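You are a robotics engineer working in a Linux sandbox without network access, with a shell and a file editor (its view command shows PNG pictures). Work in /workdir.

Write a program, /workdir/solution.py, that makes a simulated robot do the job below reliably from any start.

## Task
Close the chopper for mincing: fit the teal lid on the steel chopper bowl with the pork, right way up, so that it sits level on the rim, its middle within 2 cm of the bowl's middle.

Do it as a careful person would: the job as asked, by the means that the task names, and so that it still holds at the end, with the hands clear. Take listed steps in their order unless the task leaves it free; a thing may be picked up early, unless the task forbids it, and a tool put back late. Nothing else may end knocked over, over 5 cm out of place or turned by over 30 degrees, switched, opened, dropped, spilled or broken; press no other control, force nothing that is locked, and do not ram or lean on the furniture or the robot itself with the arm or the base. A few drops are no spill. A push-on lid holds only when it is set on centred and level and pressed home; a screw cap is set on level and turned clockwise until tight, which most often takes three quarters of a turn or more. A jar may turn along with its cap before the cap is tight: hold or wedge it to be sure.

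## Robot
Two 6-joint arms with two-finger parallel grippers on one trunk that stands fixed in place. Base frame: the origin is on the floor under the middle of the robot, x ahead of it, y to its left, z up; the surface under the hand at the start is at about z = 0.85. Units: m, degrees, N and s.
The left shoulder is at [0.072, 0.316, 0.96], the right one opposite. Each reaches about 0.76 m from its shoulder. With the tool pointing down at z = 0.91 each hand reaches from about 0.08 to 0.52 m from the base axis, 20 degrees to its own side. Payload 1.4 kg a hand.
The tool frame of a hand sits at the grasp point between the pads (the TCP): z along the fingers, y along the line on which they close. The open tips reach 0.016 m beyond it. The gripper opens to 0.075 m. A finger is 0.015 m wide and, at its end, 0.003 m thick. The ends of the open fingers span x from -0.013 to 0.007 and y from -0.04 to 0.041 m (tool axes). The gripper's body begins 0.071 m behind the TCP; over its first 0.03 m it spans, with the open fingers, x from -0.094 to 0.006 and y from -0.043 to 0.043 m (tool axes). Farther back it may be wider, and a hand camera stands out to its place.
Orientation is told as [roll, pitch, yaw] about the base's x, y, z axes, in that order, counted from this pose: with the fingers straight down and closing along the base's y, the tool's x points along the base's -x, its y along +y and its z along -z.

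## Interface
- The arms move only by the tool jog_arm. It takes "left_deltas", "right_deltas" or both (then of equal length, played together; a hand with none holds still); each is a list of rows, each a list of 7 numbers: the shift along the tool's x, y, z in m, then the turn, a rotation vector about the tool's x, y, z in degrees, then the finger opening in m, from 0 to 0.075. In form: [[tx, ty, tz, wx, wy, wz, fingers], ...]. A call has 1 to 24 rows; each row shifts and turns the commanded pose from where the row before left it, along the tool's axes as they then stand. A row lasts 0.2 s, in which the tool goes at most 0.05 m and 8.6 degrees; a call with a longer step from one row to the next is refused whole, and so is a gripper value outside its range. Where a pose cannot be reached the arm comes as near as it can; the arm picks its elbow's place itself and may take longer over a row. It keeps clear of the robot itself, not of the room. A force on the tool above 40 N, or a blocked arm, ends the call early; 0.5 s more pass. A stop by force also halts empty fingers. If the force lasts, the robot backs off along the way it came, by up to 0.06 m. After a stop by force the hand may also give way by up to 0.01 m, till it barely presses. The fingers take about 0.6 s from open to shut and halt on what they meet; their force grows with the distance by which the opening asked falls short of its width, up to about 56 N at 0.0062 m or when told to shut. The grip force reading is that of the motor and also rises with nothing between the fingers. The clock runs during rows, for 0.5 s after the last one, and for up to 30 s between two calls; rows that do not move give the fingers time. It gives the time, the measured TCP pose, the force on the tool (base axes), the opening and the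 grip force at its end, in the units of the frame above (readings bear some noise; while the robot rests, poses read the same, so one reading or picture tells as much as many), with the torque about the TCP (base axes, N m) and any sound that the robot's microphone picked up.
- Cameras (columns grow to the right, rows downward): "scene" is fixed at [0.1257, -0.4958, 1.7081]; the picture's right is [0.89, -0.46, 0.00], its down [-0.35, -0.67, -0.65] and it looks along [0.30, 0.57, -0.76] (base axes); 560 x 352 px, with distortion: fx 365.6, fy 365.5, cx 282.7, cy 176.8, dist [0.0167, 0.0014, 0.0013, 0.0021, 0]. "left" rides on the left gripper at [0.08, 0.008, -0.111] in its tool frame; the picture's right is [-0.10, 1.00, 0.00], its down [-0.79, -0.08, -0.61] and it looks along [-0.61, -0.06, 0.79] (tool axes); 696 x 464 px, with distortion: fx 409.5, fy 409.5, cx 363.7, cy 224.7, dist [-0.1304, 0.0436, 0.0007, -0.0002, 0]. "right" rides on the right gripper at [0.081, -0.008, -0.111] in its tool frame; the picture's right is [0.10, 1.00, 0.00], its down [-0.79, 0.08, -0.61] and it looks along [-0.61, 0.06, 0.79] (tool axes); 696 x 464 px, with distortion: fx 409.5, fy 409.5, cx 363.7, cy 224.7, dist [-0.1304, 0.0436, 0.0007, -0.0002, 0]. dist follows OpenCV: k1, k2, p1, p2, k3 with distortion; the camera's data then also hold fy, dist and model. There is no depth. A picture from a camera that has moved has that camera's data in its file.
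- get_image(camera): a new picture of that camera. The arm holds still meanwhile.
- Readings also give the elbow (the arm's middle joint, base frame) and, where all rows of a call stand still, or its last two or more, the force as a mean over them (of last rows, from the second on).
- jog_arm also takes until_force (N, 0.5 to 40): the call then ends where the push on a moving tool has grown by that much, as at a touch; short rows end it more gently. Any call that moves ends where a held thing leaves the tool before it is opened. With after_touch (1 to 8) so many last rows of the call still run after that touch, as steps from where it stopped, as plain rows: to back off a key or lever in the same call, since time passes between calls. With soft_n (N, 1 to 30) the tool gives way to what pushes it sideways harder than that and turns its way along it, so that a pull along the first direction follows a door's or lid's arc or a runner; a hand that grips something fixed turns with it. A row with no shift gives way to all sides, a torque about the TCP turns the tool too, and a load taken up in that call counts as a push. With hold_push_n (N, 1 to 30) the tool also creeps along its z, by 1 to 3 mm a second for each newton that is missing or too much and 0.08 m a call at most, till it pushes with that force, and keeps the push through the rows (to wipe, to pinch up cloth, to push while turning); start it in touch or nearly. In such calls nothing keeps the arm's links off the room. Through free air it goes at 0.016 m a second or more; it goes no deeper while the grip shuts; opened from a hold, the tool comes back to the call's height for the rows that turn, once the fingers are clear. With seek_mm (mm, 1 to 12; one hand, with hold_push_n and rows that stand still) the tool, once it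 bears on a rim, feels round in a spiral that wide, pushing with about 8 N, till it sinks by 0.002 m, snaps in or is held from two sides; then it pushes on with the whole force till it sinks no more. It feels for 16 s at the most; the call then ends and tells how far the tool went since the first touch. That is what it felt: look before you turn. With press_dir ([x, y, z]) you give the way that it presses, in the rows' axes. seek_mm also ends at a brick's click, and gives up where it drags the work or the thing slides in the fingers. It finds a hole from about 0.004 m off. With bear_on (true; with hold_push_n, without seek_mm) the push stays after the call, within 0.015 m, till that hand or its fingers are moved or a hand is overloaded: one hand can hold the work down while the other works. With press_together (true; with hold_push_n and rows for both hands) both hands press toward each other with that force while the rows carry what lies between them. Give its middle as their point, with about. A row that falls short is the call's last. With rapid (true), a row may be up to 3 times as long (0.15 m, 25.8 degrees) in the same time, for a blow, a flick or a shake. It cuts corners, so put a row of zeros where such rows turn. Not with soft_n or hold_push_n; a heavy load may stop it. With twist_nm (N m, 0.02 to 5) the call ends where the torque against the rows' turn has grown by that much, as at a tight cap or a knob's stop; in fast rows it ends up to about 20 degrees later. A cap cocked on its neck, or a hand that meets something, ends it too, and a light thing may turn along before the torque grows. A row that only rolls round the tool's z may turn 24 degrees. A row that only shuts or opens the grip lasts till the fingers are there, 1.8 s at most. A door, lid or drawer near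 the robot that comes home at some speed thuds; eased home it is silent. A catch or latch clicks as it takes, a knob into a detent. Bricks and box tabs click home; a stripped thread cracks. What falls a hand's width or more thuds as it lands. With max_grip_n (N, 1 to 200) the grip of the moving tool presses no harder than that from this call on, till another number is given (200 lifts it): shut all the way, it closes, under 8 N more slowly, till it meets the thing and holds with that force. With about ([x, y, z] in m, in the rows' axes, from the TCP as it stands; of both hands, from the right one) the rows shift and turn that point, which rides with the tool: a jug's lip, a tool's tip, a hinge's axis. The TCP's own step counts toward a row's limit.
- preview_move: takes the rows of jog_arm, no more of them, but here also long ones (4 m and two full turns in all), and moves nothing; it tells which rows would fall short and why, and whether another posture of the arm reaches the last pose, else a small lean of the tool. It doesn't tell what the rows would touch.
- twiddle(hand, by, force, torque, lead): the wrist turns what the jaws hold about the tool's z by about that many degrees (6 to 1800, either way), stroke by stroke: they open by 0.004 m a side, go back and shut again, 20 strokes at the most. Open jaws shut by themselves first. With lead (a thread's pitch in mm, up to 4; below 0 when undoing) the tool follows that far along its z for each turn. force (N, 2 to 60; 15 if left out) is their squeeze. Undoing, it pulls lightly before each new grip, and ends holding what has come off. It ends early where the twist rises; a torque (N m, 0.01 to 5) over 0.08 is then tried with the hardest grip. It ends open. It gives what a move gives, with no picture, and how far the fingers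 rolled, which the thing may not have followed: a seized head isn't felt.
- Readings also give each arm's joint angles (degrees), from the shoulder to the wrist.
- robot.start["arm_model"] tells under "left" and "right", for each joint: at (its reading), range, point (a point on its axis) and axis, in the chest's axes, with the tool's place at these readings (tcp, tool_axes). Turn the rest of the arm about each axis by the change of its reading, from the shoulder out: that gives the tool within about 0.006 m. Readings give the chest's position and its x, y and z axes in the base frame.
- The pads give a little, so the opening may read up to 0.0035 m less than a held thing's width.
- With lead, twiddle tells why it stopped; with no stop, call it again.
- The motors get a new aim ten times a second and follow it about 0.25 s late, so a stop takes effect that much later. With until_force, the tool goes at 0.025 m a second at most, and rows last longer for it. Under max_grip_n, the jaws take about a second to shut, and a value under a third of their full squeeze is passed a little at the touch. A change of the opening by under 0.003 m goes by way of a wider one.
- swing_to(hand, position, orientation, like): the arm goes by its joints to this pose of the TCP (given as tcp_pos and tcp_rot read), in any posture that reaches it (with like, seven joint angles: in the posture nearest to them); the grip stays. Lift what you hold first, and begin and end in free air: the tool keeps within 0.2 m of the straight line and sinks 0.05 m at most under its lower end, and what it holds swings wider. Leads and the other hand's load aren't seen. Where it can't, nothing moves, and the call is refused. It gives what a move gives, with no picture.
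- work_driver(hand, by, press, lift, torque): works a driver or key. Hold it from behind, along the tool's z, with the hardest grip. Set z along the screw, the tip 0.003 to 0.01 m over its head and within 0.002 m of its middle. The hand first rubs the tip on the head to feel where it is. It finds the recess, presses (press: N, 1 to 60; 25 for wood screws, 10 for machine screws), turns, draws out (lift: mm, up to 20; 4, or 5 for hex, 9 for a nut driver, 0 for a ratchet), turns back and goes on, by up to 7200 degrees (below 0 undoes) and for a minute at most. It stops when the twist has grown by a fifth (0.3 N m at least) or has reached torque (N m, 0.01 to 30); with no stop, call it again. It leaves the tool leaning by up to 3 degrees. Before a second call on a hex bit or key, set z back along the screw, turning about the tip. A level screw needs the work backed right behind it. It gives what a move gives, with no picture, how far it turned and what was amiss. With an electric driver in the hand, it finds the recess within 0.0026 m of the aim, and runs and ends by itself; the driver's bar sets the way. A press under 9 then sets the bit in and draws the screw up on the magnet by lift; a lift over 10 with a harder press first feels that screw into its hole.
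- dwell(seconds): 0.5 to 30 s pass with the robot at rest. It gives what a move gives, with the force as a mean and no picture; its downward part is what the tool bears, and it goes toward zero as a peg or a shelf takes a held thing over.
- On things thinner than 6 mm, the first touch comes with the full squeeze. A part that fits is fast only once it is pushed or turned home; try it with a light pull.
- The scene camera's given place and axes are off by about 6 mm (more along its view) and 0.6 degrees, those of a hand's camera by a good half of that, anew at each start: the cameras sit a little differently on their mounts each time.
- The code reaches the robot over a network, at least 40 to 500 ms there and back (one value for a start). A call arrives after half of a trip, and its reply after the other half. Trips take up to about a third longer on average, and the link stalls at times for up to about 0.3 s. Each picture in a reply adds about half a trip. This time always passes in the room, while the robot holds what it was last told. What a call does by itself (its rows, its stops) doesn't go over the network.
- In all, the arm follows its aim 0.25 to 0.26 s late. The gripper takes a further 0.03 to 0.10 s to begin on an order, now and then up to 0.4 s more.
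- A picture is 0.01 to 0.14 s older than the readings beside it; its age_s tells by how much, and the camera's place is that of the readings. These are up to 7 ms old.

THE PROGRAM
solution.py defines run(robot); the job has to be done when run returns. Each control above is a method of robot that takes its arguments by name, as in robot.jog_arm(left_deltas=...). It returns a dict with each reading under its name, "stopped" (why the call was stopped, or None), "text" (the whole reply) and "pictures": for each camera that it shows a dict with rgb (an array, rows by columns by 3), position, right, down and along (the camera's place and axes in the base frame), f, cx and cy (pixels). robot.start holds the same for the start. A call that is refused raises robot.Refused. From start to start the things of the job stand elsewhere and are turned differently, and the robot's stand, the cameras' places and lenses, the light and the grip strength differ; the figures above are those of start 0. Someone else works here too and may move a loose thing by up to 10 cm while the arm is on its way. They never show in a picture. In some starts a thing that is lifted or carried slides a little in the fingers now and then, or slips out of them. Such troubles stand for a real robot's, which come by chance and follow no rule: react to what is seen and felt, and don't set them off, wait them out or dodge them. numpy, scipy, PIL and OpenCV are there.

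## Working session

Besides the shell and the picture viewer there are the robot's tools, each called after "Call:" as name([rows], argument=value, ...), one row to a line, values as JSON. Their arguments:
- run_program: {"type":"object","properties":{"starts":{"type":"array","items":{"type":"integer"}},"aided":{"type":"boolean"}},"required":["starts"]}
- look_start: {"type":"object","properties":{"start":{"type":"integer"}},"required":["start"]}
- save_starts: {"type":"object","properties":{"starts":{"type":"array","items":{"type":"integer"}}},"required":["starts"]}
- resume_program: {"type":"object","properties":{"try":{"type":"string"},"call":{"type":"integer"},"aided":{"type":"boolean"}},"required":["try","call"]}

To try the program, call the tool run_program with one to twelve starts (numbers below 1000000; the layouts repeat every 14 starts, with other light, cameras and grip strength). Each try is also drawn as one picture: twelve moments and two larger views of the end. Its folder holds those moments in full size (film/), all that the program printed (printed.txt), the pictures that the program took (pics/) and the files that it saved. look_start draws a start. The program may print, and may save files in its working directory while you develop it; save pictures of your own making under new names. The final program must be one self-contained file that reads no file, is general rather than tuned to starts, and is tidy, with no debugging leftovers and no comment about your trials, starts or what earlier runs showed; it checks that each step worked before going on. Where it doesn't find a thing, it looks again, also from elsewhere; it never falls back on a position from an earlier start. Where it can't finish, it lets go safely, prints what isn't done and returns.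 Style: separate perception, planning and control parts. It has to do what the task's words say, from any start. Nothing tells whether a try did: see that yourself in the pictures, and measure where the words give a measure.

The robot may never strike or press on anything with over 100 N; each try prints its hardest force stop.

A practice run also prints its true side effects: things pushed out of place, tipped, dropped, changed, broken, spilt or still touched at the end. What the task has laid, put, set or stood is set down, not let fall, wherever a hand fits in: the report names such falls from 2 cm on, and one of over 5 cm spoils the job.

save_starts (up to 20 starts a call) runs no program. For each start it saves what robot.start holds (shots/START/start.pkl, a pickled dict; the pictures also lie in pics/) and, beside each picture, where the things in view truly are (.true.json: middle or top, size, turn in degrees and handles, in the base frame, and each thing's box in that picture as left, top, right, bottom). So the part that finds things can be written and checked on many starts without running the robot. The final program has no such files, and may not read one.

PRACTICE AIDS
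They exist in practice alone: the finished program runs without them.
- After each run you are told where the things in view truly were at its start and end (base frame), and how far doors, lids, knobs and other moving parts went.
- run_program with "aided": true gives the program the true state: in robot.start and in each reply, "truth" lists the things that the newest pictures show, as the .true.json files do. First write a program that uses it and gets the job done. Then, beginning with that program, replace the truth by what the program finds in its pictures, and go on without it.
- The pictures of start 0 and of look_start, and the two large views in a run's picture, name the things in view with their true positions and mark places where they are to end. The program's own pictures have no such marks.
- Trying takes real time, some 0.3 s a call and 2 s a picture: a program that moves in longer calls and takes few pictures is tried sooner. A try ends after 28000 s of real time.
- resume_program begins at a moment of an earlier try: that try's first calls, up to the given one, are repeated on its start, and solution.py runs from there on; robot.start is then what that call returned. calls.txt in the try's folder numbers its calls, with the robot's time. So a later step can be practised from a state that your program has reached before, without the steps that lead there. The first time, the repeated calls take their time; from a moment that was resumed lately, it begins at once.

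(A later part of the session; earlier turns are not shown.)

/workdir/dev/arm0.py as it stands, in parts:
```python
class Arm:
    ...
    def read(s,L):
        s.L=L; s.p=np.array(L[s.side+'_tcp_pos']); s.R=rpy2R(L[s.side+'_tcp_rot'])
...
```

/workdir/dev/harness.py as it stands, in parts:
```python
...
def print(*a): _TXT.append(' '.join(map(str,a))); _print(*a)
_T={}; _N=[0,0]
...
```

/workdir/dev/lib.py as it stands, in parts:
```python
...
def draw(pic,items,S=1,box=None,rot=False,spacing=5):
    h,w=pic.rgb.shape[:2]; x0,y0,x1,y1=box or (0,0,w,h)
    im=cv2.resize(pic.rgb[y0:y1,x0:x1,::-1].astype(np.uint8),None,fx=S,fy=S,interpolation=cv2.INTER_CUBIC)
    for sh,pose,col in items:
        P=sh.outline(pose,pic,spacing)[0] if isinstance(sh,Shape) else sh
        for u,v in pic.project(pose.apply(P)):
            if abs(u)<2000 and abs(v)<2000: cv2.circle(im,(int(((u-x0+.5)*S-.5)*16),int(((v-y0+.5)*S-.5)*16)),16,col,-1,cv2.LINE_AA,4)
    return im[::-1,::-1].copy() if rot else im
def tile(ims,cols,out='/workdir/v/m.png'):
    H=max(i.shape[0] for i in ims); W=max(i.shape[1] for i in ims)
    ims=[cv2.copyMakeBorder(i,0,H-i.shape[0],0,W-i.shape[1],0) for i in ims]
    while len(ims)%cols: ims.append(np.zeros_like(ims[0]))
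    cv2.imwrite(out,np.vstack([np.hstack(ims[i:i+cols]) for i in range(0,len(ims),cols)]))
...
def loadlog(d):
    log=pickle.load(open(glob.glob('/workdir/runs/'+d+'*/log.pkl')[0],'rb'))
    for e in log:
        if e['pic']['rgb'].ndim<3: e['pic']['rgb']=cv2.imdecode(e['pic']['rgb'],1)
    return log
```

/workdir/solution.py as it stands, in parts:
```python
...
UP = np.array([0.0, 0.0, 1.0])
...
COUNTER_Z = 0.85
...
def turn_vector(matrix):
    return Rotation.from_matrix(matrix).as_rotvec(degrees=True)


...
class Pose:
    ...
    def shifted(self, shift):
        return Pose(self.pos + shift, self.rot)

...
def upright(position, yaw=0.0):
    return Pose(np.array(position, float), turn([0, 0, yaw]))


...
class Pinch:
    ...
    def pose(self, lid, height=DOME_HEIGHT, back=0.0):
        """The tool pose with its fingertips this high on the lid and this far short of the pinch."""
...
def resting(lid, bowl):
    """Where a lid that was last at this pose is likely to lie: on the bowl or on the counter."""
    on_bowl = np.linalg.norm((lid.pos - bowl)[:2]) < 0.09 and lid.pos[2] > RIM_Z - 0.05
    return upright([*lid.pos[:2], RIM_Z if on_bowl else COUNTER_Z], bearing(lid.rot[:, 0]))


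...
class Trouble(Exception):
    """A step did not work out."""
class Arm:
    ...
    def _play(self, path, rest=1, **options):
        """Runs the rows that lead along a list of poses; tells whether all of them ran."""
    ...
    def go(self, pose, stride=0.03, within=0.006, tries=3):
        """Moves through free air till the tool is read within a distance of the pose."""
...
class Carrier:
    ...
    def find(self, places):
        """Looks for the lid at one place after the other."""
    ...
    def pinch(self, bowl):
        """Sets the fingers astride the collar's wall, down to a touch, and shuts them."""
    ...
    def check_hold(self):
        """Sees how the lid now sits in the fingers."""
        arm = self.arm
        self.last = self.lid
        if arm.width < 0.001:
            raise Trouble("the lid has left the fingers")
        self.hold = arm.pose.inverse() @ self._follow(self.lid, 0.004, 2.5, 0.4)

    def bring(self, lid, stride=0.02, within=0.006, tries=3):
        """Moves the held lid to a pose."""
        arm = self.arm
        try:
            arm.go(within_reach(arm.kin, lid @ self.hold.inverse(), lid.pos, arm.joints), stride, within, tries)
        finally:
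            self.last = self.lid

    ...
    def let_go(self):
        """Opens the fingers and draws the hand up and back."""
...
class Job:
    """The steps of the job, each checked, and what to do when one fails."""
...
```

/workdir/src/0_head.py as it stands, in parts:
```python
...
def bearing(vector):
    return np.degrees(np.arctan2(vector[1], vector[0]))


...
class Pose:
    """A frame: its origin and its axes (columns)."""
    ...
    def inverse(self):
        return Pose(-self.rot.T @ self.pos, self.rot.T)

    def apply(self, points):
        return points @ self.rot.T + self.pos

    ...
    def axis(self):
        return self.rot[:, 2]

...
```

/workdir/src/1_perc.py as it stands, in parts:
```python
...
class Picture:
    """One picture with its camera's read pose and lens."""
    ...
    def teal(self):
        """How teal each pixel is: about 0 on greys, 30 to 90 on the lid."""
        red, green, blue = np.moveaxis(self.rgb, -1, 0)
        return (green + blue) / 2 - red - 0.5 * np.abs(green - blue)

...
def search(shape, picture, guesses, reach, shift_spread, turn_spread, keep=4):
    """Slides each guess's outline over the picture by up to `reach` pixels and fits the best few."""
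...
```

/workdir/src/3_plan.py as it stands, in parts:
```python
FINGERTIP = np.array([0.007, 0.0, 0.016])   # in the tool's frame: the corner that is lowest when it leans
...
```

Call:
run_program(starts=[6,2], aided=true)

```text
start 6: the program ran to its end; ended at 220 s after 175 calls; force stops 0; side effects: none; picture: runs/009_start6/film.png
truly, at the start (base frame, m): teal chopper lid middle [0.509, 0.346, 0.871], turned -90.0 degrees; chopper bowl rim top [0.481, 0.031, 0.98], turned -90.0 degrees; black induction cooker middle [0.657, -0.227, 0.88], turned -90.0 degrees; shallow steel pan middle [0.638, -0.498, 0.896], turned -90.0 degrees; domed steel lid middle [0.638, -0.498, 0.963], turned -90.0 degrees; steel stock pot middle [0.705, -0.226, 1.005], turned -90.0 degrees; white chopper spindle middle [0.481, 0.031, 0.931], turned -90.0 degrees; steel chopper bowl middle [0.481, 0.031, 0.916], turned -66.0 degrees; yellow gas hose middle [0.59, 0.554, 0.827]; dark steel tray middle [0.655, -0.569, 0.858], turned -90.0 degrees; dark red dishcloth middle [0.567, -0.682, 0.86], its own corners [[0.506, -0.617, 0.857], [0.505, -0.742, 0.857], [0.51, -0.745, 0.863], [0.509, -0.62, 0.863]], 52% lying open; second left drawer unit drawer middle [0.632, -0.075, 0.579], slid to 0.0 (shut 0.0, open 0.495)
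truly, at the end (base frame, m): teal chopper lid middle [0.503, 0.362, 0.871], turned -96.0 degrees; chopper bowl rim top [0.481, 0.031, 0.98], turned -90.0 degrees; black induction cooker middle [0.657, -0.227, 0.88], turned -90.0 degrees; shallow steel pan middle [0.638, -0.498, 0.896], turned -90.0 degrees; domed steel lid middle [0.638, -0.498, 0.963], turned -90.0 degrees; steel stock pot middle [0.705, -0.226, 1.005], turned -90.0 degrees; white chopper spindle middle [0.481, 0.031, 0.931], turned -90.0 degrees; steel chopper bowl middle [0.481, 0.031, 0.916], turned -66.0 degrees; dark steel tray middle [0.655, -0.569, 0.858], turned -90.0 degrees; dark red dishcloth middle [0.567, -0.682, 0.86], its own corners [[0.506, -0.617, 0.857], [0.505, -0.742, 0.857], [0.51, -0.745, 0.863], [0.509, -0.62, 0.863]], 52% lying open; yellow gas hose middle [0.59, 0.554, 0.827]; second left drawer unit drawer middle [0.632, -0.075, 0.579], slid to 0.0 (shut 0.0, open 0.495)
truly, parts that move: second left drawer unit drawer slides from 0 (shut) to 495 (open) mm: 0 at the start, 0 to 0 on the way, 0 at the end
0 0 31s tip [48.1  7.1 29.6] rot  w 0.0039 55.7 2
0 1 34s tip [48.3  6.6 30. ] rot [-0.1 -1.5 -0.4] w 0.0039 56.4 2
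0 2 38s tip [48.3  7.3 30.2] rot [-0.1 -0.   0.2] w 0.0039 56.2 3
0 3 41s tip [48.4  6.3 30.1] rot [-0.4 -1.5 -0.3] w 0.0039 56.3 3
0 4 44s tip [48.2  6.7 29.9] rot [-0.2  0.1  0.5] w 0.0039 56.3 3
0 5 48s tip [48.2  6.7 30.3] rot [-0.3  0.1  0.6] w 0.0039 55.9 2
0 6 52s tip [48.2  6.5 29.4] rot [-0.5 -1.7 -0.1] w 0.0039 55.8 2
0 7 55s tip [50.   4.8 29.8] rot [-0.7 -0.   0.7] w 0.0039 55.7 3
0 8 58s tip [48.2  6.8 29.7] rot [-0.7 -1.6 -0. ] w 0.0039 55.8 2
0 9 62s tip [48.4  6.9 29.8] rot [-0.6 -1.6  0.1] w 0.0039 56.2 3
1 0 105s tip [48.3  9.8 30.2] rot  w 0.0046 55.8 1
1 1 108s tip [48.5  9.7 30.4] rot [0.2 0.  0.1] w 0.0046 56.3 1
1 2 112s tip [49.1 10.  30.2] rot [0.1 0.1 0.2] w 0.0046 56.0 1
1 3 115s tip [48.1  9.9 30. ] rot [0.2 0.  0.1] w 0.0046 56.2 1
1 4 119s tip [48.5  9.5 29.9] rot [-0.   0.1  0.1] w 0.0046 55.9 1
1 5 122s tip [48.4  9.6 30.4] rot [0.1 0.  0.1] w 0.0046 55.6 1
1 6 125s tip [48.5  9.8 30.2] rot [-0.1  0.1  0.1] w 0.0046 56.1 0
1 7 129s tip [48.4  9.7 30.1] rot [0.1 0.  0.1] w 0.0046 56.2 0
1 8 132s tip [48.3  9.  30.3] rot [-2.1 -2.2 -1. ] w 0.0042 56.1 1
1 9 136s tip [48.4  9.  30.4] rot [-2.1 -2.1 -0.9] w 0.0042 56.0 2
2 0 176s tip [48.3 11.3 30.3] rot  w 0.0048 56.2 1
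2 1 179s tip [48.  11.3 30.1] rot [ 0.4 -0.   0.1] w 0.0048 55.4 1
2 2 182s tip [48.5 11.4 30.2] rot [0.3 0.  0. ] w 0.0048 56.4 1
2 3 186s tip [48.3 11.4 30.2] rot [0.3 0.1 0. ] w 0.0048 55.9 1
2 4 189s tip [48.2 11.4 30.3] rot [ 0.2 -0.  -0.1] w 0.0048 55.8 1
2 5 193s tip [48.3 11.5 30.4] rot [0.5 0.  0. ] w 0.0048 55.9 1
2 6 196s tip [48.3 11.4 29.9] rot [ 0.4  0.  -0. ] w 0.0048 56.2 0
2 7 200s tip [48.2 11.6 30.4] rot [ 0.4  0.  -0.1] w 0.0048 56.7 0
2 8 203s tip [48.4 11.5 29.8] rot [ 0.4 -0.  -0.2] w 0.0048 56.7 1
2 9 206s tip [48.2 11.4 30.4] rot [ 0.5  0.1 -0.1] w 0.0048 56.0 1

start 2: the program ran to its end; ended at 107 s after 82 calls; force stops 0; side effects: none; picture: runs/009_start2/film.png
truly, at the start (base frame, m): teal chopper lid middle [0.528, 0.334, 0.871], turned -90.0 degrees; chopper bowl rim top [0.481, 0.031, 0.98], turned -90.0 degrees; cooker less key middle [0.503, -0.272, 0.91], slid to -0.0 (shut 0.0, open 0.002); black induction cooker middle [0.657, -0.227, 0.88], turned -90.0 degrees; shallow steel pan middle [0.638, -0.498, 0.896], turned -90.0 degrees; steel stock pot middle [0.705, -0.226, 1.005], turned -90.0 degrees; white chopper spindle middle [0.481, 0.031, 0.931], turned -90.0 degrees; steel chopper bowl middle [0.481, 0.031, 0.916], turned -66.0 degrees; yellow gas hose middle [0.59, 0.554, 0.827]; dark steel tray middle [0.655, -0.569, 0.858], turned -90.0 degrees; second left drawer unit drawer middle [0.632, -0.075, 0.579], slid to 0.0 (shut 0.0, open 0.495)
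truly, at the end (base frame, m): teal chopper lid middle [0.516, 0.406, 0.879], turned -94.0 degrees; chopper bowl rim top [0.481, 0.031, 0.98], turned -90.0 degrees; cooker less key middle [0.503, -0.272, 0.91], slid to -0.0 (shut 0.0, open 0.002); black induction cooker middle [0.657, -0.227, 0.88], turned -90.0 degrees; shallow steel pan middle [0.638, -0.498, 0.896], turned -90.0 degrees; steel stock pot middle [0.705, -0.226, 1.005], turned -90.0 degrees; white chopper spindle middle [0.481, 0.031, 0.931], turned -90.0 degrees; steel chopper bowl middle [0.481, 0.031, 0.916], turned -66.0 degrees; dark steel tray middle [0.655, -0.569, 0.858], turned -90.0 degrees; yellow gas hose middle [0.59, 0.554, 0.827]; second left drawer unit drawer middle [0.632, -0.075, 0.579], slid to 0.0 (shut 0.0, open 0.495)
truly, parts that move: cooker less key slides from 0 (shut) to 2 (open) mm: -0 at the start, -0 to -0 on the way, -0 at the end; second left drawer unit drawer slides from 0 (shut) to 495 (open) mm: 0 at the start, 0 to 0 on the way, 0 at the end
   !! 22 27.6 stopped in row 1 (left hand): the held thing left the tool; the commanded pose is now the measured one []
T the left arm was stopped on its way
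T the lid has left the fingers
   !! 78 99.5 stopped in row 5 (left hand): the held thing left the tool; the commanded pose is now the measured one []
T the left arm was stopped on its way
```

```bash
cd /workdir; cut -c1-150 runs/009_start2/dbg.txt; cut -c1-150 runs/008_start2/dbg.txt | head -12; ls runs/009_start2 runs/009_start2/pics | head -60
```

```text
[0/3 5s] l find_lid v1.00 m0.95 [527. 332. 849.] [ 1.2 -1.3] TRUE ([0.528, 0.334, 0.871], 0)
[1/6 9s] l follow_lid v0.80 m0.92 [528. 332. 848.] [ 1.2 -1.3] tip r87.8 z60.0 w0.0239 TRUE ([0.528, 0.334, 0.871], 0)
[2/10 13s] l follow_lid v0.47 m0.94 [528. 332. 850.] [ 0.9 -1.6] tip r51.6 z50.5 w0.0239 TRUE ([0.528, 0.334, 0.871], 0)
[3/19 23s] l follow_lid v0.52 m0.70 [528. 330. 849.] [ 1.2 -1.5] tip r51.9 z27.1 w0.0239 TRUE ([0.528, 0.334, 0.871], 0)
   !! 22 27.6 stopped in row 1 (left hand): the held thing left the tool; the commanded pose is now the measured one []
T the left arm was stopped on its way
[4/28 37s] l find_lid v1.00 m0.95 [521. 328. 848.] [ 1.1 -1.3] TRUE ([0.521, 0.331, 0.871], 0)
[5/32 41s] l follow_lid v0.77 m0.89 [521. 328. 848.] [ 1.1 -1.4] tip r88.0 z61.0 w0.0241 TRUE ([0.521, 0.331, 0.871], 0)
[6/34 44s] l follow_lid v0.48 m0.94 [521. 329. 849.] [ 0.8 -1.6] tip r49.3 z50.6 w0.0241 TRUE ([0.521, 0.331, 0.871], 0)
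[7/43 54s] l follow_lid v0.49 m0.71 [523. 330. 849.] [ 1.2 -1.3] tip r49.3 z27.3 w0.0241 TRUE ([0.521, 0.331, 0.871], 0)
[8/47 60s] l follow_lid v0.51 m0.71 [521. 328. 870.] [ 1.9 -3.1] tip r51.5 z27.1 w0.0034 TRUE ([0.518, 0.33, 0.891], 2)
T the lid has left the fingers
[9/57 74s] l find_lid v1.00 m0.91 [518. 390. 853.] [ 1.1 -3.6] TRUE ([0.518, 0.39, 0.875], 2)
[10/61 79s] l follow_lid v0.80 m0.89 [517. 389. 852.] [ 1.4 -3.5] tip r89.6 z59.3 w0.0241 TRUE ([0.518, 0.39, 0.875], 2)
[11/65 83s] l follow_lid v0.47 m0.93 [518. 388. 853.] [ 1.1 -3.6] tip r51.8 z52.0 w0.0241 TRUE ([0.518, 0.39, 0.875], 2)
[12/73 92s] l follow_lid v0.47 m0.80 [518. 388. 852.] [ 1.6 -3.6] tip r50.2 z27.9 w0.0241 TRUE ([0.518, 0.39, 0.875], 2)
[13/77 97s] l follow_lid v0.50 m0.65 [516. 384. 876.] [ 2.5 -3.4] tip r53.6 z27.6 w0.0047 TRUE ([0.517, 0.386, 0.897], 2)
   !! 78 99.5 stopped in row 5 (left hand): the held thing left the tool; the commanded pose is now the measured one []
T the left arm was stopped on its way
[0/3 3s] s find_bowl v1.00 m1.00 [481.  29. 982.] [-0.4  0.4] TRUE [0.481, 0.031, 0.98]
[1/5 6s] r find_bowl v1.00 m0.97 [484.  30. 974.] [ 3.7 -0.4] TRUE [0.481, 0.031, 0.98]
[2/6 6s] s find_lid v1.00 m1.00 [526. 337. 847.] [0.1 0. ] TRUE ([0.528, 0.334, 0.871], 0)
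[3/8 10s] l find_lid v1.00 m0.95 [528. 332. 849.] [ 1.1 -1.4] TRUE ([0.528, 0.334, 0.871], 0)
[4/11 14s] l follow_lid v0.81 m0.90 [528. 331. 848.] [ 1.2 -1.4] tip r88.4 z58.8 w0.0241 TRUE ([0.528, 0.334, 0.871], 0)
[5/13 16s] l follow_lid v0.48 m0.91 [528. 331. 849.] [ 0.8 -1.6] tip r49.7 z51.7 w0.0241 TRUE ([0.528, 0.334, 0.871], 0)
[6/22 26s] l follow_lid v0.49 m0.70 [528. 331. 849.] [ 1.1 -1.5] tip r50.6 z26.8 w0.0241 TRUE ([0.528, 0.334, 0.871], 0)
[7/26 31s] l follow_lid v0.49 m0.64 [525. 331. 869.] [ 2.4 -1.5] tip r51.4 z26.9 w0.0027 TRUE ([0.522, 0.332, 0.889], 2)
[8/28 34s] l follow_lid v0.53 m0.77 [ 519.  329. 1027.] [ 0.8 -2. ] tip r54.0 z26.9 w0.0027 TRUE ([0.519, 0.332, 1.047], 1)
[9/29 34s] r find_bowl v1.00 m0.95 [484.  29. 973.] [ 3.8 -0.3] TRUE [0.481, 0.031, 0.98]
[10/31 39s] l follow_lid v0.50 m0.72 [ 501.   32. 1027.] [ 0.2 -4.5] tip r53.4 z28.3 w0.0027 TRUE ([0.501, 0.033, 1.048], 3)
[11/32 39s] r follow_lid v1.00 m0.87 off [20.6  2.  56.3] tilt [-2.1 -2.9] wall 0.98 TRUE [20.  2. 56.] 3
runs/009_start2:
calls.txt
dbg.txt
film
film.png
log.pkl
mv.pkl
pics
printed.txt
solution.py

runs/009_start2/pics:
000_left.json
000_left.png
000_right.json
000_right.png
000_scene.json
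000_scene.png
003_left.json
003_left.png
007_left.json
007_left.png
012_left.json
012_left.png
022_left.json
022_left.png
034_left.json
034_left.png
039_left.json
039_left.png
041_left.json
041_left.png
052_left.json
052_left.png
057_left.json
057_left.png
069_left.json
069_left.png
074_left.json
074_left.png
079_left.json
079_left.png
088_left.json
088_left.png
093_left.json
093_left.png
```

```bash
cd /workdir/dev; cat > t8.py <<'E'
from lib import *
log=loadlog(sys.argv[1]); ims=[]
for i in map(int,sys.argv[2:]):
    e=log[i]; pic=Picture(e['pic'])
    im=draw(pic,[],3,(230,60,500,260),True); cv2.putText(im,str(i),(10,30),0,1,(0,255,255),2); ims.append(im)
tile(ims,2)
E
python3 t8.py 009_start2 3 4 8 9
```

```text
(no output)
```

View /workdir/v/m.png

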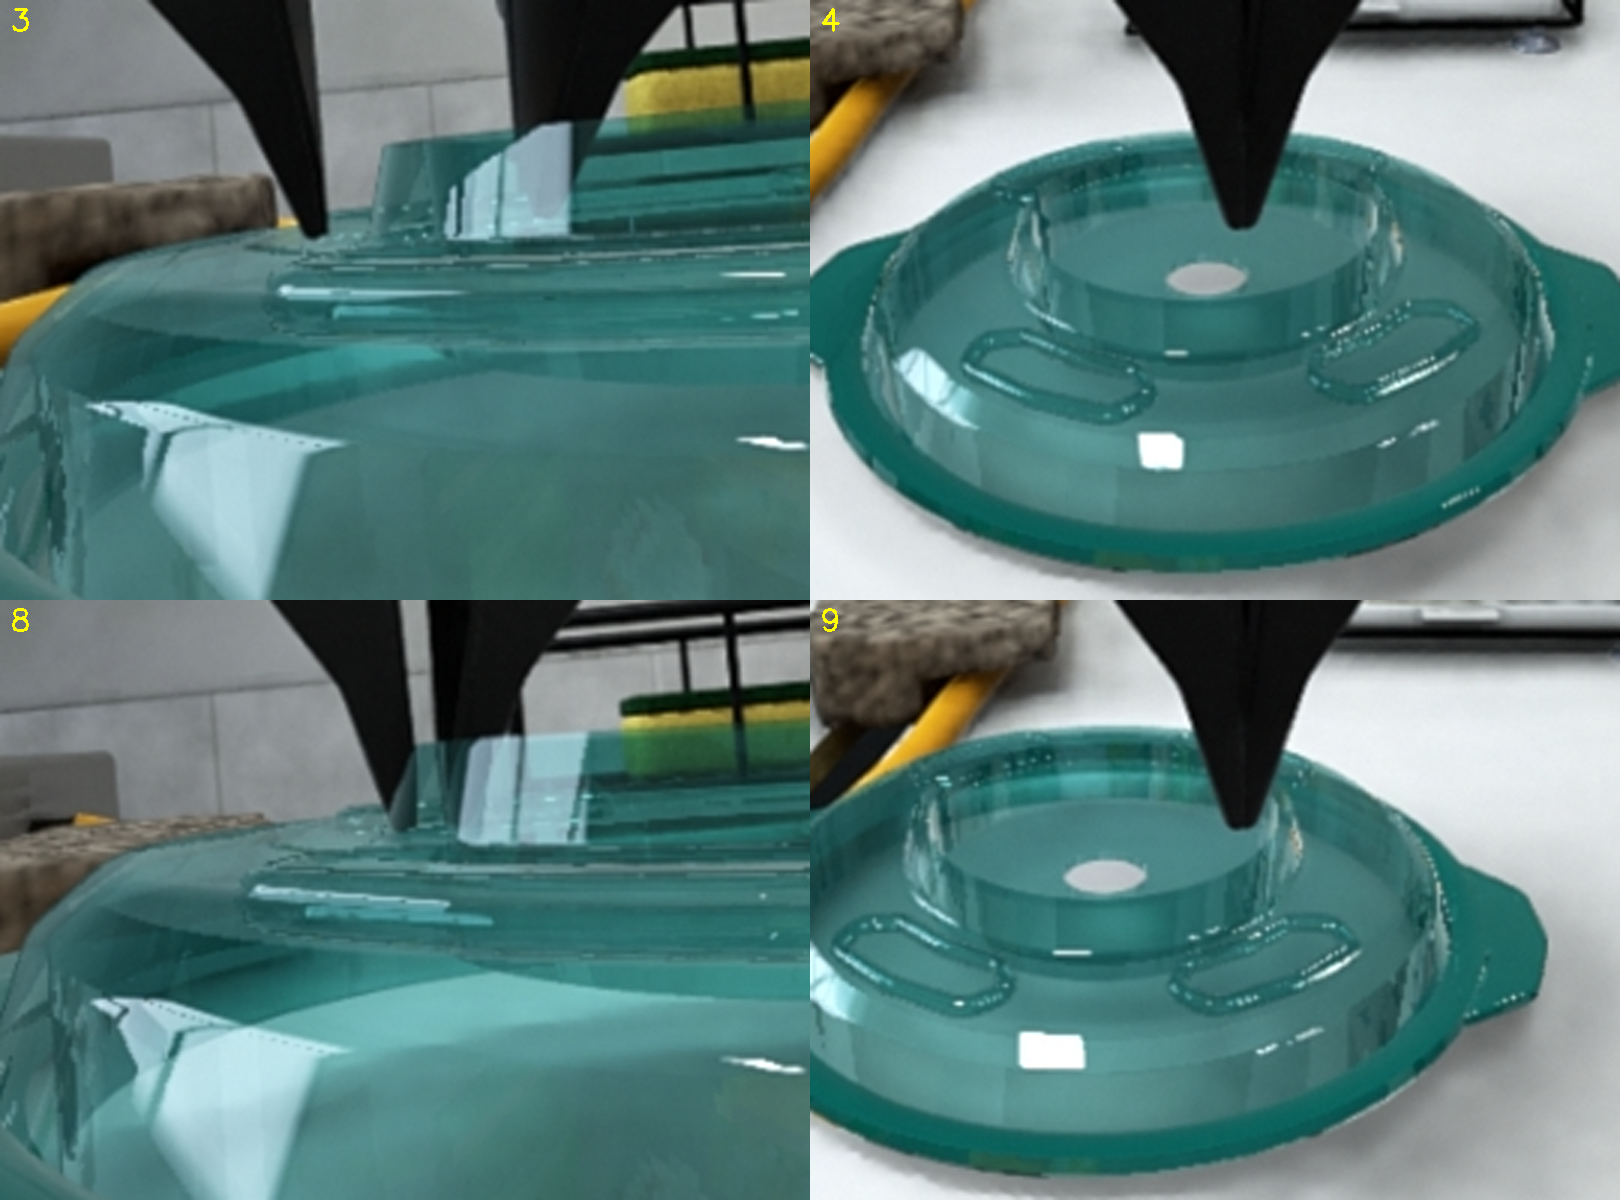

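```bash
cd /workdir/dev; cat > t9.py <<'E'
from lib import *
import re
for d in sorted(glob.glob('/workdir/runs/00[789]*')):
    try: log=loadlog(d.split('/')[-1])
    except Exception as e: print(d,e); continue
    try: txt=open(d+'/dbg.txt').read()
    except: txt=open(d+'/printed.txt').read()
    print(d)
    for line in txt.split('\n'):
        m=re.match(r'\[(\d+)/',line)
        if not m:
            if 'left the' in line and 'Trouble' not in line or 'has left' in line: print('      LOST')
            continue
        e=log[int(m.group(1))]
        if e['cam']!='left' or e['tag']!='follow_lid': continue
        h=Pose(*e['fit'][:2]).inverse()@Pose(*e['tool']); tip=h.apply(FINGERTIP)
        if tip[2]>0.045: continue
        az=bearing(tip); y=h.rot[:,1]; mis=(bearing(y)-az+90)%180-90
        print(f"   az {az:6.1f} mis {mis:5.1f} roll {np.degrees(y[2]):5.1f} lean {np.degrees(np.arccos(-h.axis[2])):5.1f} z {tip[2]*1000:.1f}",re.search(r'w0\.\d+',line).group(0))
E
python3 t9.py
```

```text
/workdir/runs/007_start2
   az    8.3 mis   1.8 roll  -0.1 lean  54.6 z 26.9 w0.0241
   az    9.4 mis   3.3 roll  -1.1 lean  55.7 z 27.8 w0.0029
   az    6.4 mis   6.7 roll  -1.3 lean  55.4 z 27.6 w0.0029
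   az    7.9 mis   5.7 roll  -1.9 lean  56.6 z 28.2 w0.0029
/workdir/runs/007_start3
   az    4.4 mis   7.2 roll   0.3 lean  55.1 z 25.6 w0.0239
   az    8.0 mis   0.8 roll   0.5 lean  55.8 z 26.4 w0.0042
      LOST
   az    9.7 mis   8.7 roll  -0.1 lean  55.3 z 26.7 w0.0242
   az   11.7 mis   0.4 roll  -0.7 lean  54.6 z 27.0 w0.0032
   az   11.2 mis   1.6 roll  -1.5 lean  57.5 z 28.2 w0.003
   az   10.2 mis   2.6 roll  -1.6 lean  57.3 z 27.7 w0.003
/workdir/runs/007_start5
   az   -0.6 mis   4.1 roll  -0.0 lean  55.9 z 26.8 w0.0242
   az   -1.5 mis  12.4 roll  -0.9 lean  56.2 z 26.7 w0.0031
   az   -0.4 mis  11.9 roll  -0.7 lean  55.9 z 27.0 w0.0031
   az   -1.3 mis  13.0 roll  -0.6 lean  55.8 z 26.8 w0.0031
/workdir/runs/008_start2
   az    4.3 mis   5.7 roll   0.0 lean  55.5 z 26.8 w0.0241
   az    8.4 mis   3.4 roll  -0.0 lean  55.7 z 26.9 w0.0027
   az    4.6 mis   7.4 roll  -0.4 lean  55.5 z 26.9 w0.0027
   az    5.8 mis   6.8 roll  -1.0 lean  56.9 z 28.3 w0.0027
/workdir/runs/008_start4
   az    4.6 mis   5.8 roll   0.2 lean  54.7 z 33.1 w0.0242
   az    4.1 mis   8.6 roll  -1.6 lean  54.6 z 33.5 w0.0026
   az    3.8 mis   8.9 roll  -1.8 lean  54.8 z 33.6 w0.0026
   az    3.4 mis   9.4 roll  -2.1 lean  54.9 z 34.4 w0.0026
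/workdir/runs/008_start6
   az    7.4 mis   6.4 roll   0.1 lean  55.2 z 29.6 w0.024
   az    7.1 mis   7.4 roll  -1.7 lean  54.4 z 29.6 w0.0033
   az    7.0 mis   7.7 roll  -2.0 lean  54.4 z 30.0 w0.0033
   az    5.3 mis   7.6 roll  -2.0 lean  51.3 z 31.9 w0.0027
   az    6.5 mis   5.1 roll  -0.4 lean  57.7 z 30.2 w0.0242
   az    4.0 mis   9.2 roll  -2.0 lean  58.6 z 31.3 w0.0028
      LOST
   az   17.4 mis   4.4 roll   0.1 lean  55.9 z 29.4 w0.0239
   az   15.5 mis   8.5 roll   0.8 lean  56.1 z 30.2 w0.0049
   az   15.3 mis   8.6 roll   0.0 lean  56.1 z 30.2 w0.0049
   az   20.1 mis   4.1 roll  -0.0 lean  53.3 z 32.8 w0.0037
   az   10.1 mis   3.5 roll   0.3 lean  63.0 z 40.0 w0.024
   az   10.2 mis   2.8 roll  -6.6 lean  61.2 z 40.4 w0.0021
      LOST
   az   22.4 mis   5.8 roll  -0.1 lean  56.2 z 30.0 w0.0235
   az   21.6 mis   9.6 roll   0.6 lean  56.3 z 30.6 w0.0046
      LOST
   az -130.0 mis   3.6 roll  -0.1 lean  56.2 z 30.1 w0.024
      LOST
   az -127.2 mis   7.5 roll  -0.1 lean  55.6 z 29.8 w0.0241
   az -129.3 mis   9.1 roll  -1.2 lean  56.1 z 30.2 w0.0029
   az -129.1 mis   9.1 roll  -1.0 lean  55.1 z 29.5 w0.0029
   az -129.2 mis   9.3 roll  -2.0 lean  55.4 z 33.3 w0.0026
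/workdir/runs/008_start7
   az    6.1 mis   7.4 roll  -0.3 lean  55.5 z 30.8 w0.024
   az    7.3 mis   4.3 roll  -1.3 lean  56.8 z 31.5 w0.0028
   az    7.5 mis   4.2 roll  -1.0 lean  55.2 z 31.7 w0.0028
   az    7.9 mis   4.3 roll  -1.1 lean  55.2 z 31.3 w0.0028
/workdir/runs/009_start2
   az    5.4 mis   4.9 roll  -0.0 lean  55.2 z 27.1 w0.0239
      LOST
   az   11.8 mis   1.0 roll   0.1 lean  55.1 z 27.3 w0.0241
   az   12.6 mis   2.1 roll  -1.5 lean  54.8 z 27.1 w0.0034
      LOST
   az   13.8 mis   6.3 roll  -0.1 lean  55.4 z 27.9 w0.0241
   az   14.1 mis   5.9 roll  -0.1 lean  55.6 z 27.6 w0.0047
      LOST
/workdir/runs/009_start6
   az    9.1 mis   4.9 roll   0.2 lean  55.4 z 29.5 w0.0241
   az    7.6 mis   8.4 roll  -2.3 lean  56.0 z 30.1 w0.0039
   az    8.4 mis   7.7 roll  -2.5 lean  56.0 z 29.6 w0.0039
   az    7.8 mis   8.0 roll  -2.2 lean  54.6 z 30.0 w0.0039
   az    8.6 mis   7.6 roll  -2.7 lean  56.0 z 30.2 w0.0039
   az    7.4 mis   8.2 roll  -2.4 lean  54.6 z 30.1 w0.0039
   az    7.9 mis   8.3 roll  -3.0 lean  56.1 z 29.9 w0.0039
   az    7.9 mis   8.4 roll  -3.1 lean  56.1 z 30.3 w0.0039
   az    7.7 mis   7.9 roll  -2.7 lean  54.4 z 29.4 w0.0039
   az    5.5 mis  10.4 roll  -3.4 lean  56.1 z 29.8 w0.0039
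   az    8.0 mis   7.5 roll  -2.8 lean  54.5 z 29.7 w0.0039
   az    8.1 mis   7.5 roll  -2.9 lean  54.5 z 29.8 w0.0039
   az   11.9 mis   4.9 roll  -0.1 lean  55.9 z 29.7 w0.0239
   az   11.4 mis   8.4 roll   0.3 lean  56.1 z 30.3 w0.0046
   az   11.5 mis   8.1 roll   0.2 lean  56.1 z 30.2 w0.0046
   az   11.3 mis   8.5 roll   0.3 lean  56.1 z 30.4 w0.0046
   az   11.5 mis   8.3 roll   0.1 lean  56.2 z 30.2 w0.0046
   az   11.6 mis   8.3 roll   0.3 lean  56.1 z 30.0 w0.0046
   az   11.1 mis   8.6 roll   0.1 lean  56.2 z 29.9 w0.0046
   az   11.2 mis   8.6 roll   0.2 lean  56.1 z 30.4 w0.0046
   az   11.4 mis   8.2 roll   0.1 lean  56.2 z 30.2 w0.0046
   az   11.4 mis   8.4 roll   0.2 lean  56.1 z 30.1 w0.0046
   az   10.6 mis   6.7 roll  -0.2 lean  53.9 z 30.3 w0.0042
   az   10.5 mis   6.9 roll  -0.3 lean  54.0 z 30.4 w0.0042
   az   13.5 mis   6.3 roll  -0.4 lean  56.2 z 29.9 w0.0238
   az   13.0 mis   8.8 roll   0.2 lean  56.2 z 30.3 w0.0048
   az   13.2 mis   8.4 roll   0.3 lean  56.2 z 30.3 w0.0048
   az   13.2 mis   8.8 roll   0.4 lean  56.2 z 30.1 w0.0048
   az   13.3 mis   8.6 roll   0.4 lean  56.2 z 30.2 w0.0048
   az   13.3 mis   8.6 roll   0.5 lean  56.3 z 30.2 w0.0048
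   az   13.3 mis   8.4 roll   0.5 lean  56.2 z 30.3 w0.0048
   az   13.4 mis   8.7 roll   0.5 lean  56.2 z 30.4 w0.0048
   az   13.2 mis   8.7 roll   0.6 lean  56.2 z 29.9 w0.0048
   az   13.5 mis   8.4 roll   0.6 lean  56.2 z 30.4 w0.0048
   az   13.4 mis   8.4 roll   0.7 lean  56.2 z 29.8 w0.0048
   az   13.3 mis   8.6 roll   0.7 lean  56.3 z 30.4 w0.0048
```

```bash
cd /workdir; cat > dev/exp_grip.py <<'E'
def _exp(robot):
    job=Job(robot); c=job.carrier; arm=c.arm
    arm.go(Pose(np.r_[arm.pose.pos[:2], COUNTER_Z + 0.135], arm.pose.rot))
    t=_T['teal chopper lid']; c.last=upright(np.array(t['centre'])-0.021*UP,90); bowl=np.array([0.48,0.03,0.98]); home=None
    cur=[200]
    def sf(opening):
        arm.opening=opening; arm._play([],rest=3 if opening else 8,max_grip_n=cur[0])
    arm.set_fingers=sf
    for rep in range(12):
        cur[0]=(200,28,14)[rep%3]; k=-1; txt=''; n0=_N[0]
        try:
            if rep==0 or c.hold is None: c.find([resting(c.last,bowl)])
            c.pinch(bowl); base=c.lid
            if home is None: home=base.pos
            base=Pose(home,base.rot)
            h=c.hold.inverse(); tip=h.apply(FINGERTIP); hold0=c.hold.rot
            txt=f"az {bearing(tip):.0f} mis {(bearing(h.rot[:,1])-bearing(tip)+90)%180-90:.0f} z {tip[2]*1000:.1f} roll {np.degrees(h.rot[2,1]):.1f} w"
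            for k in range(6):
                txt+=f" {arm.width*1e4:.0f}"
                c.bring(base.shifted(np.array([0,-0.06*(k%2==0),0.03*(k%2==0)])),0.02,0.1,1)
                if arm.width<0.001: raise Trouble('w0')
            c.check_hold(); txt+=f" -> z {c.hold.inverse().apply(FINGERTIP)[2]*1000:.1f} rot {turn_vector(c.hold.rot@hold0.T)} tilt {_T['teal chopper lid']['tilt']}"
            c.bring(base.shifted(-0.024*UP),0.006,0.1,1); sf(0.024); arm.go(arm.pose.shifted(0.035*UP),0.01,0.1)
        except Trouble as e:
            txt+=f' LOST at {k} ({e})'; c.let_go()
        print(rep,cur[0],txt)
_run=_exp
_p2=print
def print(*a):
    if '!!' in str(a[0]): _TXT.append(' '.join(map(str,a)))
    else: _p2(*a)
E
cat src/[0-9]_*.py dev/harness.py dev/exp_grip.py > solution.py
```

```text
(no output)
```

Call:
run_program(starts=[2,7], aided=true)

```text
start 2: the program ran to its end; ended at 484 s after 361 calls; force stops 0; side effects: none; picture: runs/010_start2/film.png
truly, at the start (base frame, m): teal chopper lid middle [0.528, 0.334, 0.871], turned -90.0 degrees; chopper bowl rim top [0.481, 0.031, 0.98], turned -90.0 degrees; cooker less key middle [0.503, -0.272, 0.91], slid to -0.0 (shut 0.0, open 0.002); black induction cooker middle [0.657, -0.227, 0.88], turned -90.0 degrees; shallow steel pan middle [0.638, -0.498, 0.896], turned -90.0 degrees; steel stock pot middle [0.705, -0.226, 1.005], turned -90.0 degrees; white chopper spindle middle [0.481, 0.031, 0.931], turned -90.0 degrees; steel chopper bowl middle [0.481, 0.031, 0.916], turned -66.0 degrees; yellow gas hose middle [0.59, 0.554, 0.827]; dark steel tray middle [0.655, -0.569, 0.858], turned -90.0 degrees; second left drawer unit drawer middle [0.632, -0.075, 0.579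], slid to 0.0 (shut 0.0, open 0.495)
truly, at the end (base frame, m): teal chopper lid middle [0.534, 0.285, 0.871], turned -138.0 degrees; chopper bowl rim top [0.481, 0.031, 0.98], turned -90.0 degrees; cooker less key middle [0.503, -0.272, 0.91], slid to -0.0 (shut 0.0, open 0.002); black induction cooker middle [0.657, -0.227, 0.88], turned -90.0 degrees; shallow steel pan middle [0.638, -0.498, 0.896], turned -90.0 degrees; steel stock pot middle [0.705, -0.226, 1.005], turned -90.0 degrees; white chopper spindle middle [0.481, 0.031, 0.931], turned -90.0 degrees; steel chopper bowl middle [0.481, 0.031, 0.916], turned -66.0 degrees; dark steel tray middle [0.655, -0.569, 0.858], turned -90.0 degrees; yellow gas hose middle [0.59, 0.554, 0.827]; second left drawer unit drawer middle [0.632, -0.075, 0.579], slid to 0.0 (shut 0.0, open 0.495)
truly, parts that move: cooker less key slides from 0 (shut) to 2 (open) mm: -0 at the start, -0 to -0 on the way, -0 at the end; second left drawer unit drawer slides from 0 (shut) to 495 (open) mm: 0 at the start, 0 to 0 on the way, 0 at the end; pulse key slides from 0 (shut) to 3 (open) mm: -0 at the start, -0 to -0 on the way, -0 at the end; round middle key slides from 0 (shut) to 3 (open) mm: -0 at the start, -0 to -0 on the way, -0 at the end
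0 200 az 7 mis 4 z 27.1 roll -0.3 w 30 LOST at 0 (the left arm was stopped on its way)
1 28  LOST at -1 (the left arm was stopped on its way)
2 14 az 9 mis 6 z 26.9 roll -2.2 w 35 35 31 37 34 37 -> z 34.0 rot [-4.9 -1.2  4.1] tilt 8
3 200 az 16 mis 4 z 27.7 roll 0.3 w 46 46 46 46 46 46 -> z 27.8 rot [-0.1 -0.1  0.1] tilt 1
4 28 az 17 mis 4 z 27.9 roll 0.3 w 50 50 50 50 50 50 -> z 27.7 rot [-0.4 -0.1  0.2] tilt 0
5 14 az 14 mis 8 z 26.7 roll -0.7 w 56 56 56 56 55 47 -> z 31.7 rot [-10.4  -3.2   1.3] tilt 8
6 200 az 16 mis 6 z 28.1 roll 0.4 w 49 LOST at 0 (w0)
7 28 az 14 mis 5 z 27.6 roll 0.3 w 47 47 47 47 47 47 -> z 27.8 rot [-0.2 -0.   0.3] tilt 0
8 14 az 18 mis 7 z 27.3 roll -0.3 w 59 59 59 59 59 59 -> z 27.3 rot [-0.3 -0.   0.3] tilt 0
9 200 az 18 mis 6 z 27.8 roll 0.7 w 50 50 50 50 41 41 -> z 29.0 rot [-3.9 -1.  -1.1] tilt 1
10 28 az 17 mis 6 z 28.0 roll 0.0 w 51 LOST at 0 (the left arm was stopped on its way)
11 14 az 15 mis 7 z 27.5 roll -0.6 w 55 LOST at 0 (the left arm was stopped on its way)

start 7: the program ran to its end; ended at 603 s after 368 calls; force stops 0; side effects: none; picture: runs/010_start7/film.png
truly, at the start (base frame, m): teal chopper lid middle [0.653, 0.384, 0.871], turned -90.0 degrees; chopper bowl rim top [0.581, 0.081, 0.98], turned -90.0 degrees; orange gas valve middle [0.113, 0.488, 0.655], turned to 0.0 degrees (shut 0.0, open 180.0); shallow steel pan middle [0.738, -0.448, 0.896], turned -90.0 degrees; domed steel lid middle [0.738, -0.448, 0.963], turned -90.0 degrees; black induction cooker middle [0.757, -0.177, 0.88], turned -90.0 degrees; dark steel tray middle [0.755, -0.519, 0.858], turned -90.0 degrees; white chopper spindle middle [0.581, 0.081, 0.931], turned -90.0 degrees; steel chopper bowl middle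 [0.581, 0.081, 0.916], turned -66.0 degrees; dark red dishcloth middle [0.667, -0.632, 0.86], its own corners [[0.606, -0.567, 0.857], [0.605, -0.692, 0.857], [0.61, -0.695, 0.863], [0.609, -0.57, 0.863]], 52% lying open; steel stock pot middle [0.805, -0.176, 1.005], turned -90.0 degrees
truly, at the end (base frame, m): teal chopper lid middle [0.656, 0.385, 0.871], turned -76.0 degrees; chopper bowl rim top [0.581, 0.081, 0.98], turned -90.0 degrees; yellow gas hose middle [0.69, 0.604, 0.827]; granite stone middle [0.878, 0.566, 0.87], turned -90.0 degrees; black wire rack middle [0.947, 0.321, 0.902], turned -88.0 degrees; white drip tray middle [0.94, 0.321, 0.87], turned -88.0 degrees; sponge middle [0.968, 0.34, 0.908]; steel chopper bowl middle [0.581, 0.081, 0.916], turned -66.0 degrees; white chopper spindle middle [0.581, 0.081, 0.931], turned -90.0 degrees; shallow steel pan middle [0.738, -0.448, 0.896], turned -90.0 degrees; domed steel lid middle [0.738, -0.448, 0.963], turned -90.0 degrees; black induction cooker middle [0.757, -0.177, 0.88], turned -90.0 degrees; dark steel tray middle [0.755, -0.519, 0.858], turned -90.0 degrees; dark red dishcloth middle [0.667, -0.632, 0.86], its own corners [[0.606, -0.567, 0.857], [0.605, -0.692, 0.857], [0.61, -0.695, 0.863], [0.609, -0.57, 0.863]], 52% lying open; steel stock pot middle [0.805, -0.176, 1.005], turned -90.0 degrees
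truly, parts that move: orange gas valve turns from 0 (shut) to 180 (open) degrees: 0 at the start, 0 to 0 on the way, 0 at the end; pulse key slides from 0 (shut) to 3 (open) mm: -0 at the start, -0 to -0 on the way, -0 at the end
0 200 az 7 mis 5 z 31.1 roll -0.5 w 33 33 33 33 33 33 -> z 31.9 rot [-0.   0.3  0.5] tilt 1
1 28 az 6 mis 5 z 32.0 roll -1.1 w 35 35 35 35 35 35 -> z 31.7 rot [ 0.   0.1 -0. ] tilt 2
2 14 az 7 mis 5 z 33.4 roll -2.3 w 32 32 32 32 32 32 -> z 33.2 rot [ 0.  -0.1  0.1] tilt 3
3 200 az 6 mis 6 z 31.7 roll -0.9 w 31 31 31 31 31 31 -> z 31.5 rot [-0.1 -0.2  0.3] tilt 1
4 28 az 7 mis 6 z 34.7 roll -1.8 w 28 28 29 29 29 29 -> z 34.9 rot [0.  0.2 0.6] tilt 3
5 14 az 5 mis 4 z 31.6 roll -1.5 w 42 42 42 42 42 42 -> z 32.3 rot [-0.2  0.1  0.4] tilt 3
6 200 az 4 mis 5 z 31.4 roll 0.6 w 38 38 38 38 38 38 -> z 31.4 rot [0.1 0.1 0.1] tilt 1
7 28 az 3 mis 4 z 31.3 roll 0.2 w 45 45 45 45 45 45 -> z 31.5 rot [-0.  -0.   0.4] tilt 1
8 14 az 1 mis 4 z 31.1 roll 0.1 w 51 51 52 52 52 52 -> z 31.4 rot [-0.1  0.3  0.2] tilt 1
9 200 az -1 mis 4 z 31.0 roll 1.1 w 50 50 50 50 50 50 -> z 31.1 rot [ 0.1  0.1 -0.2] tilt 1
10 28 az -3 mis 4 z 31.5 roll 0.1 w 51 51 51 51 51 51 -> z 31.4 rot [ 0.1 -0.  -0. ] tilt 1
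11 14 az -4 mis 3 z 31.3 roll 0.3 w 56 56 56 56 56 56 -> z 31.4 rot [ 0.  -0.3  0.2] tilt 0
```

```bash
cd /workdir/dev; cat > t10.py <<'E'
from lib import *
log=loadlog('008_start6'); ims=[]
for i in (26,27,28,42,21,47):
    pic=Picture(log[i]['pic']); t=cv2.GaussianBlur(pic.teal(),(0,0),1.5)
    im=pic.rgb[...,::-1].astype(np.uint8).copy()
    for th,col in ((10,(0,255,255)),(20,(0,0,255))):
        cs,_=cv2.findContours((t>th).astype(np.uint8),cv2.RETR_LIST,cv2.CHAIN_APPROX_NONE); cv2.drawContours(im,cs,-1,col,1)
    ims.append(im if log[i]['cam']=='scene' else im[::-1,::-1].copy())
tile(ims,2)
E
python3 t10.py
```

```text
(no output)
```

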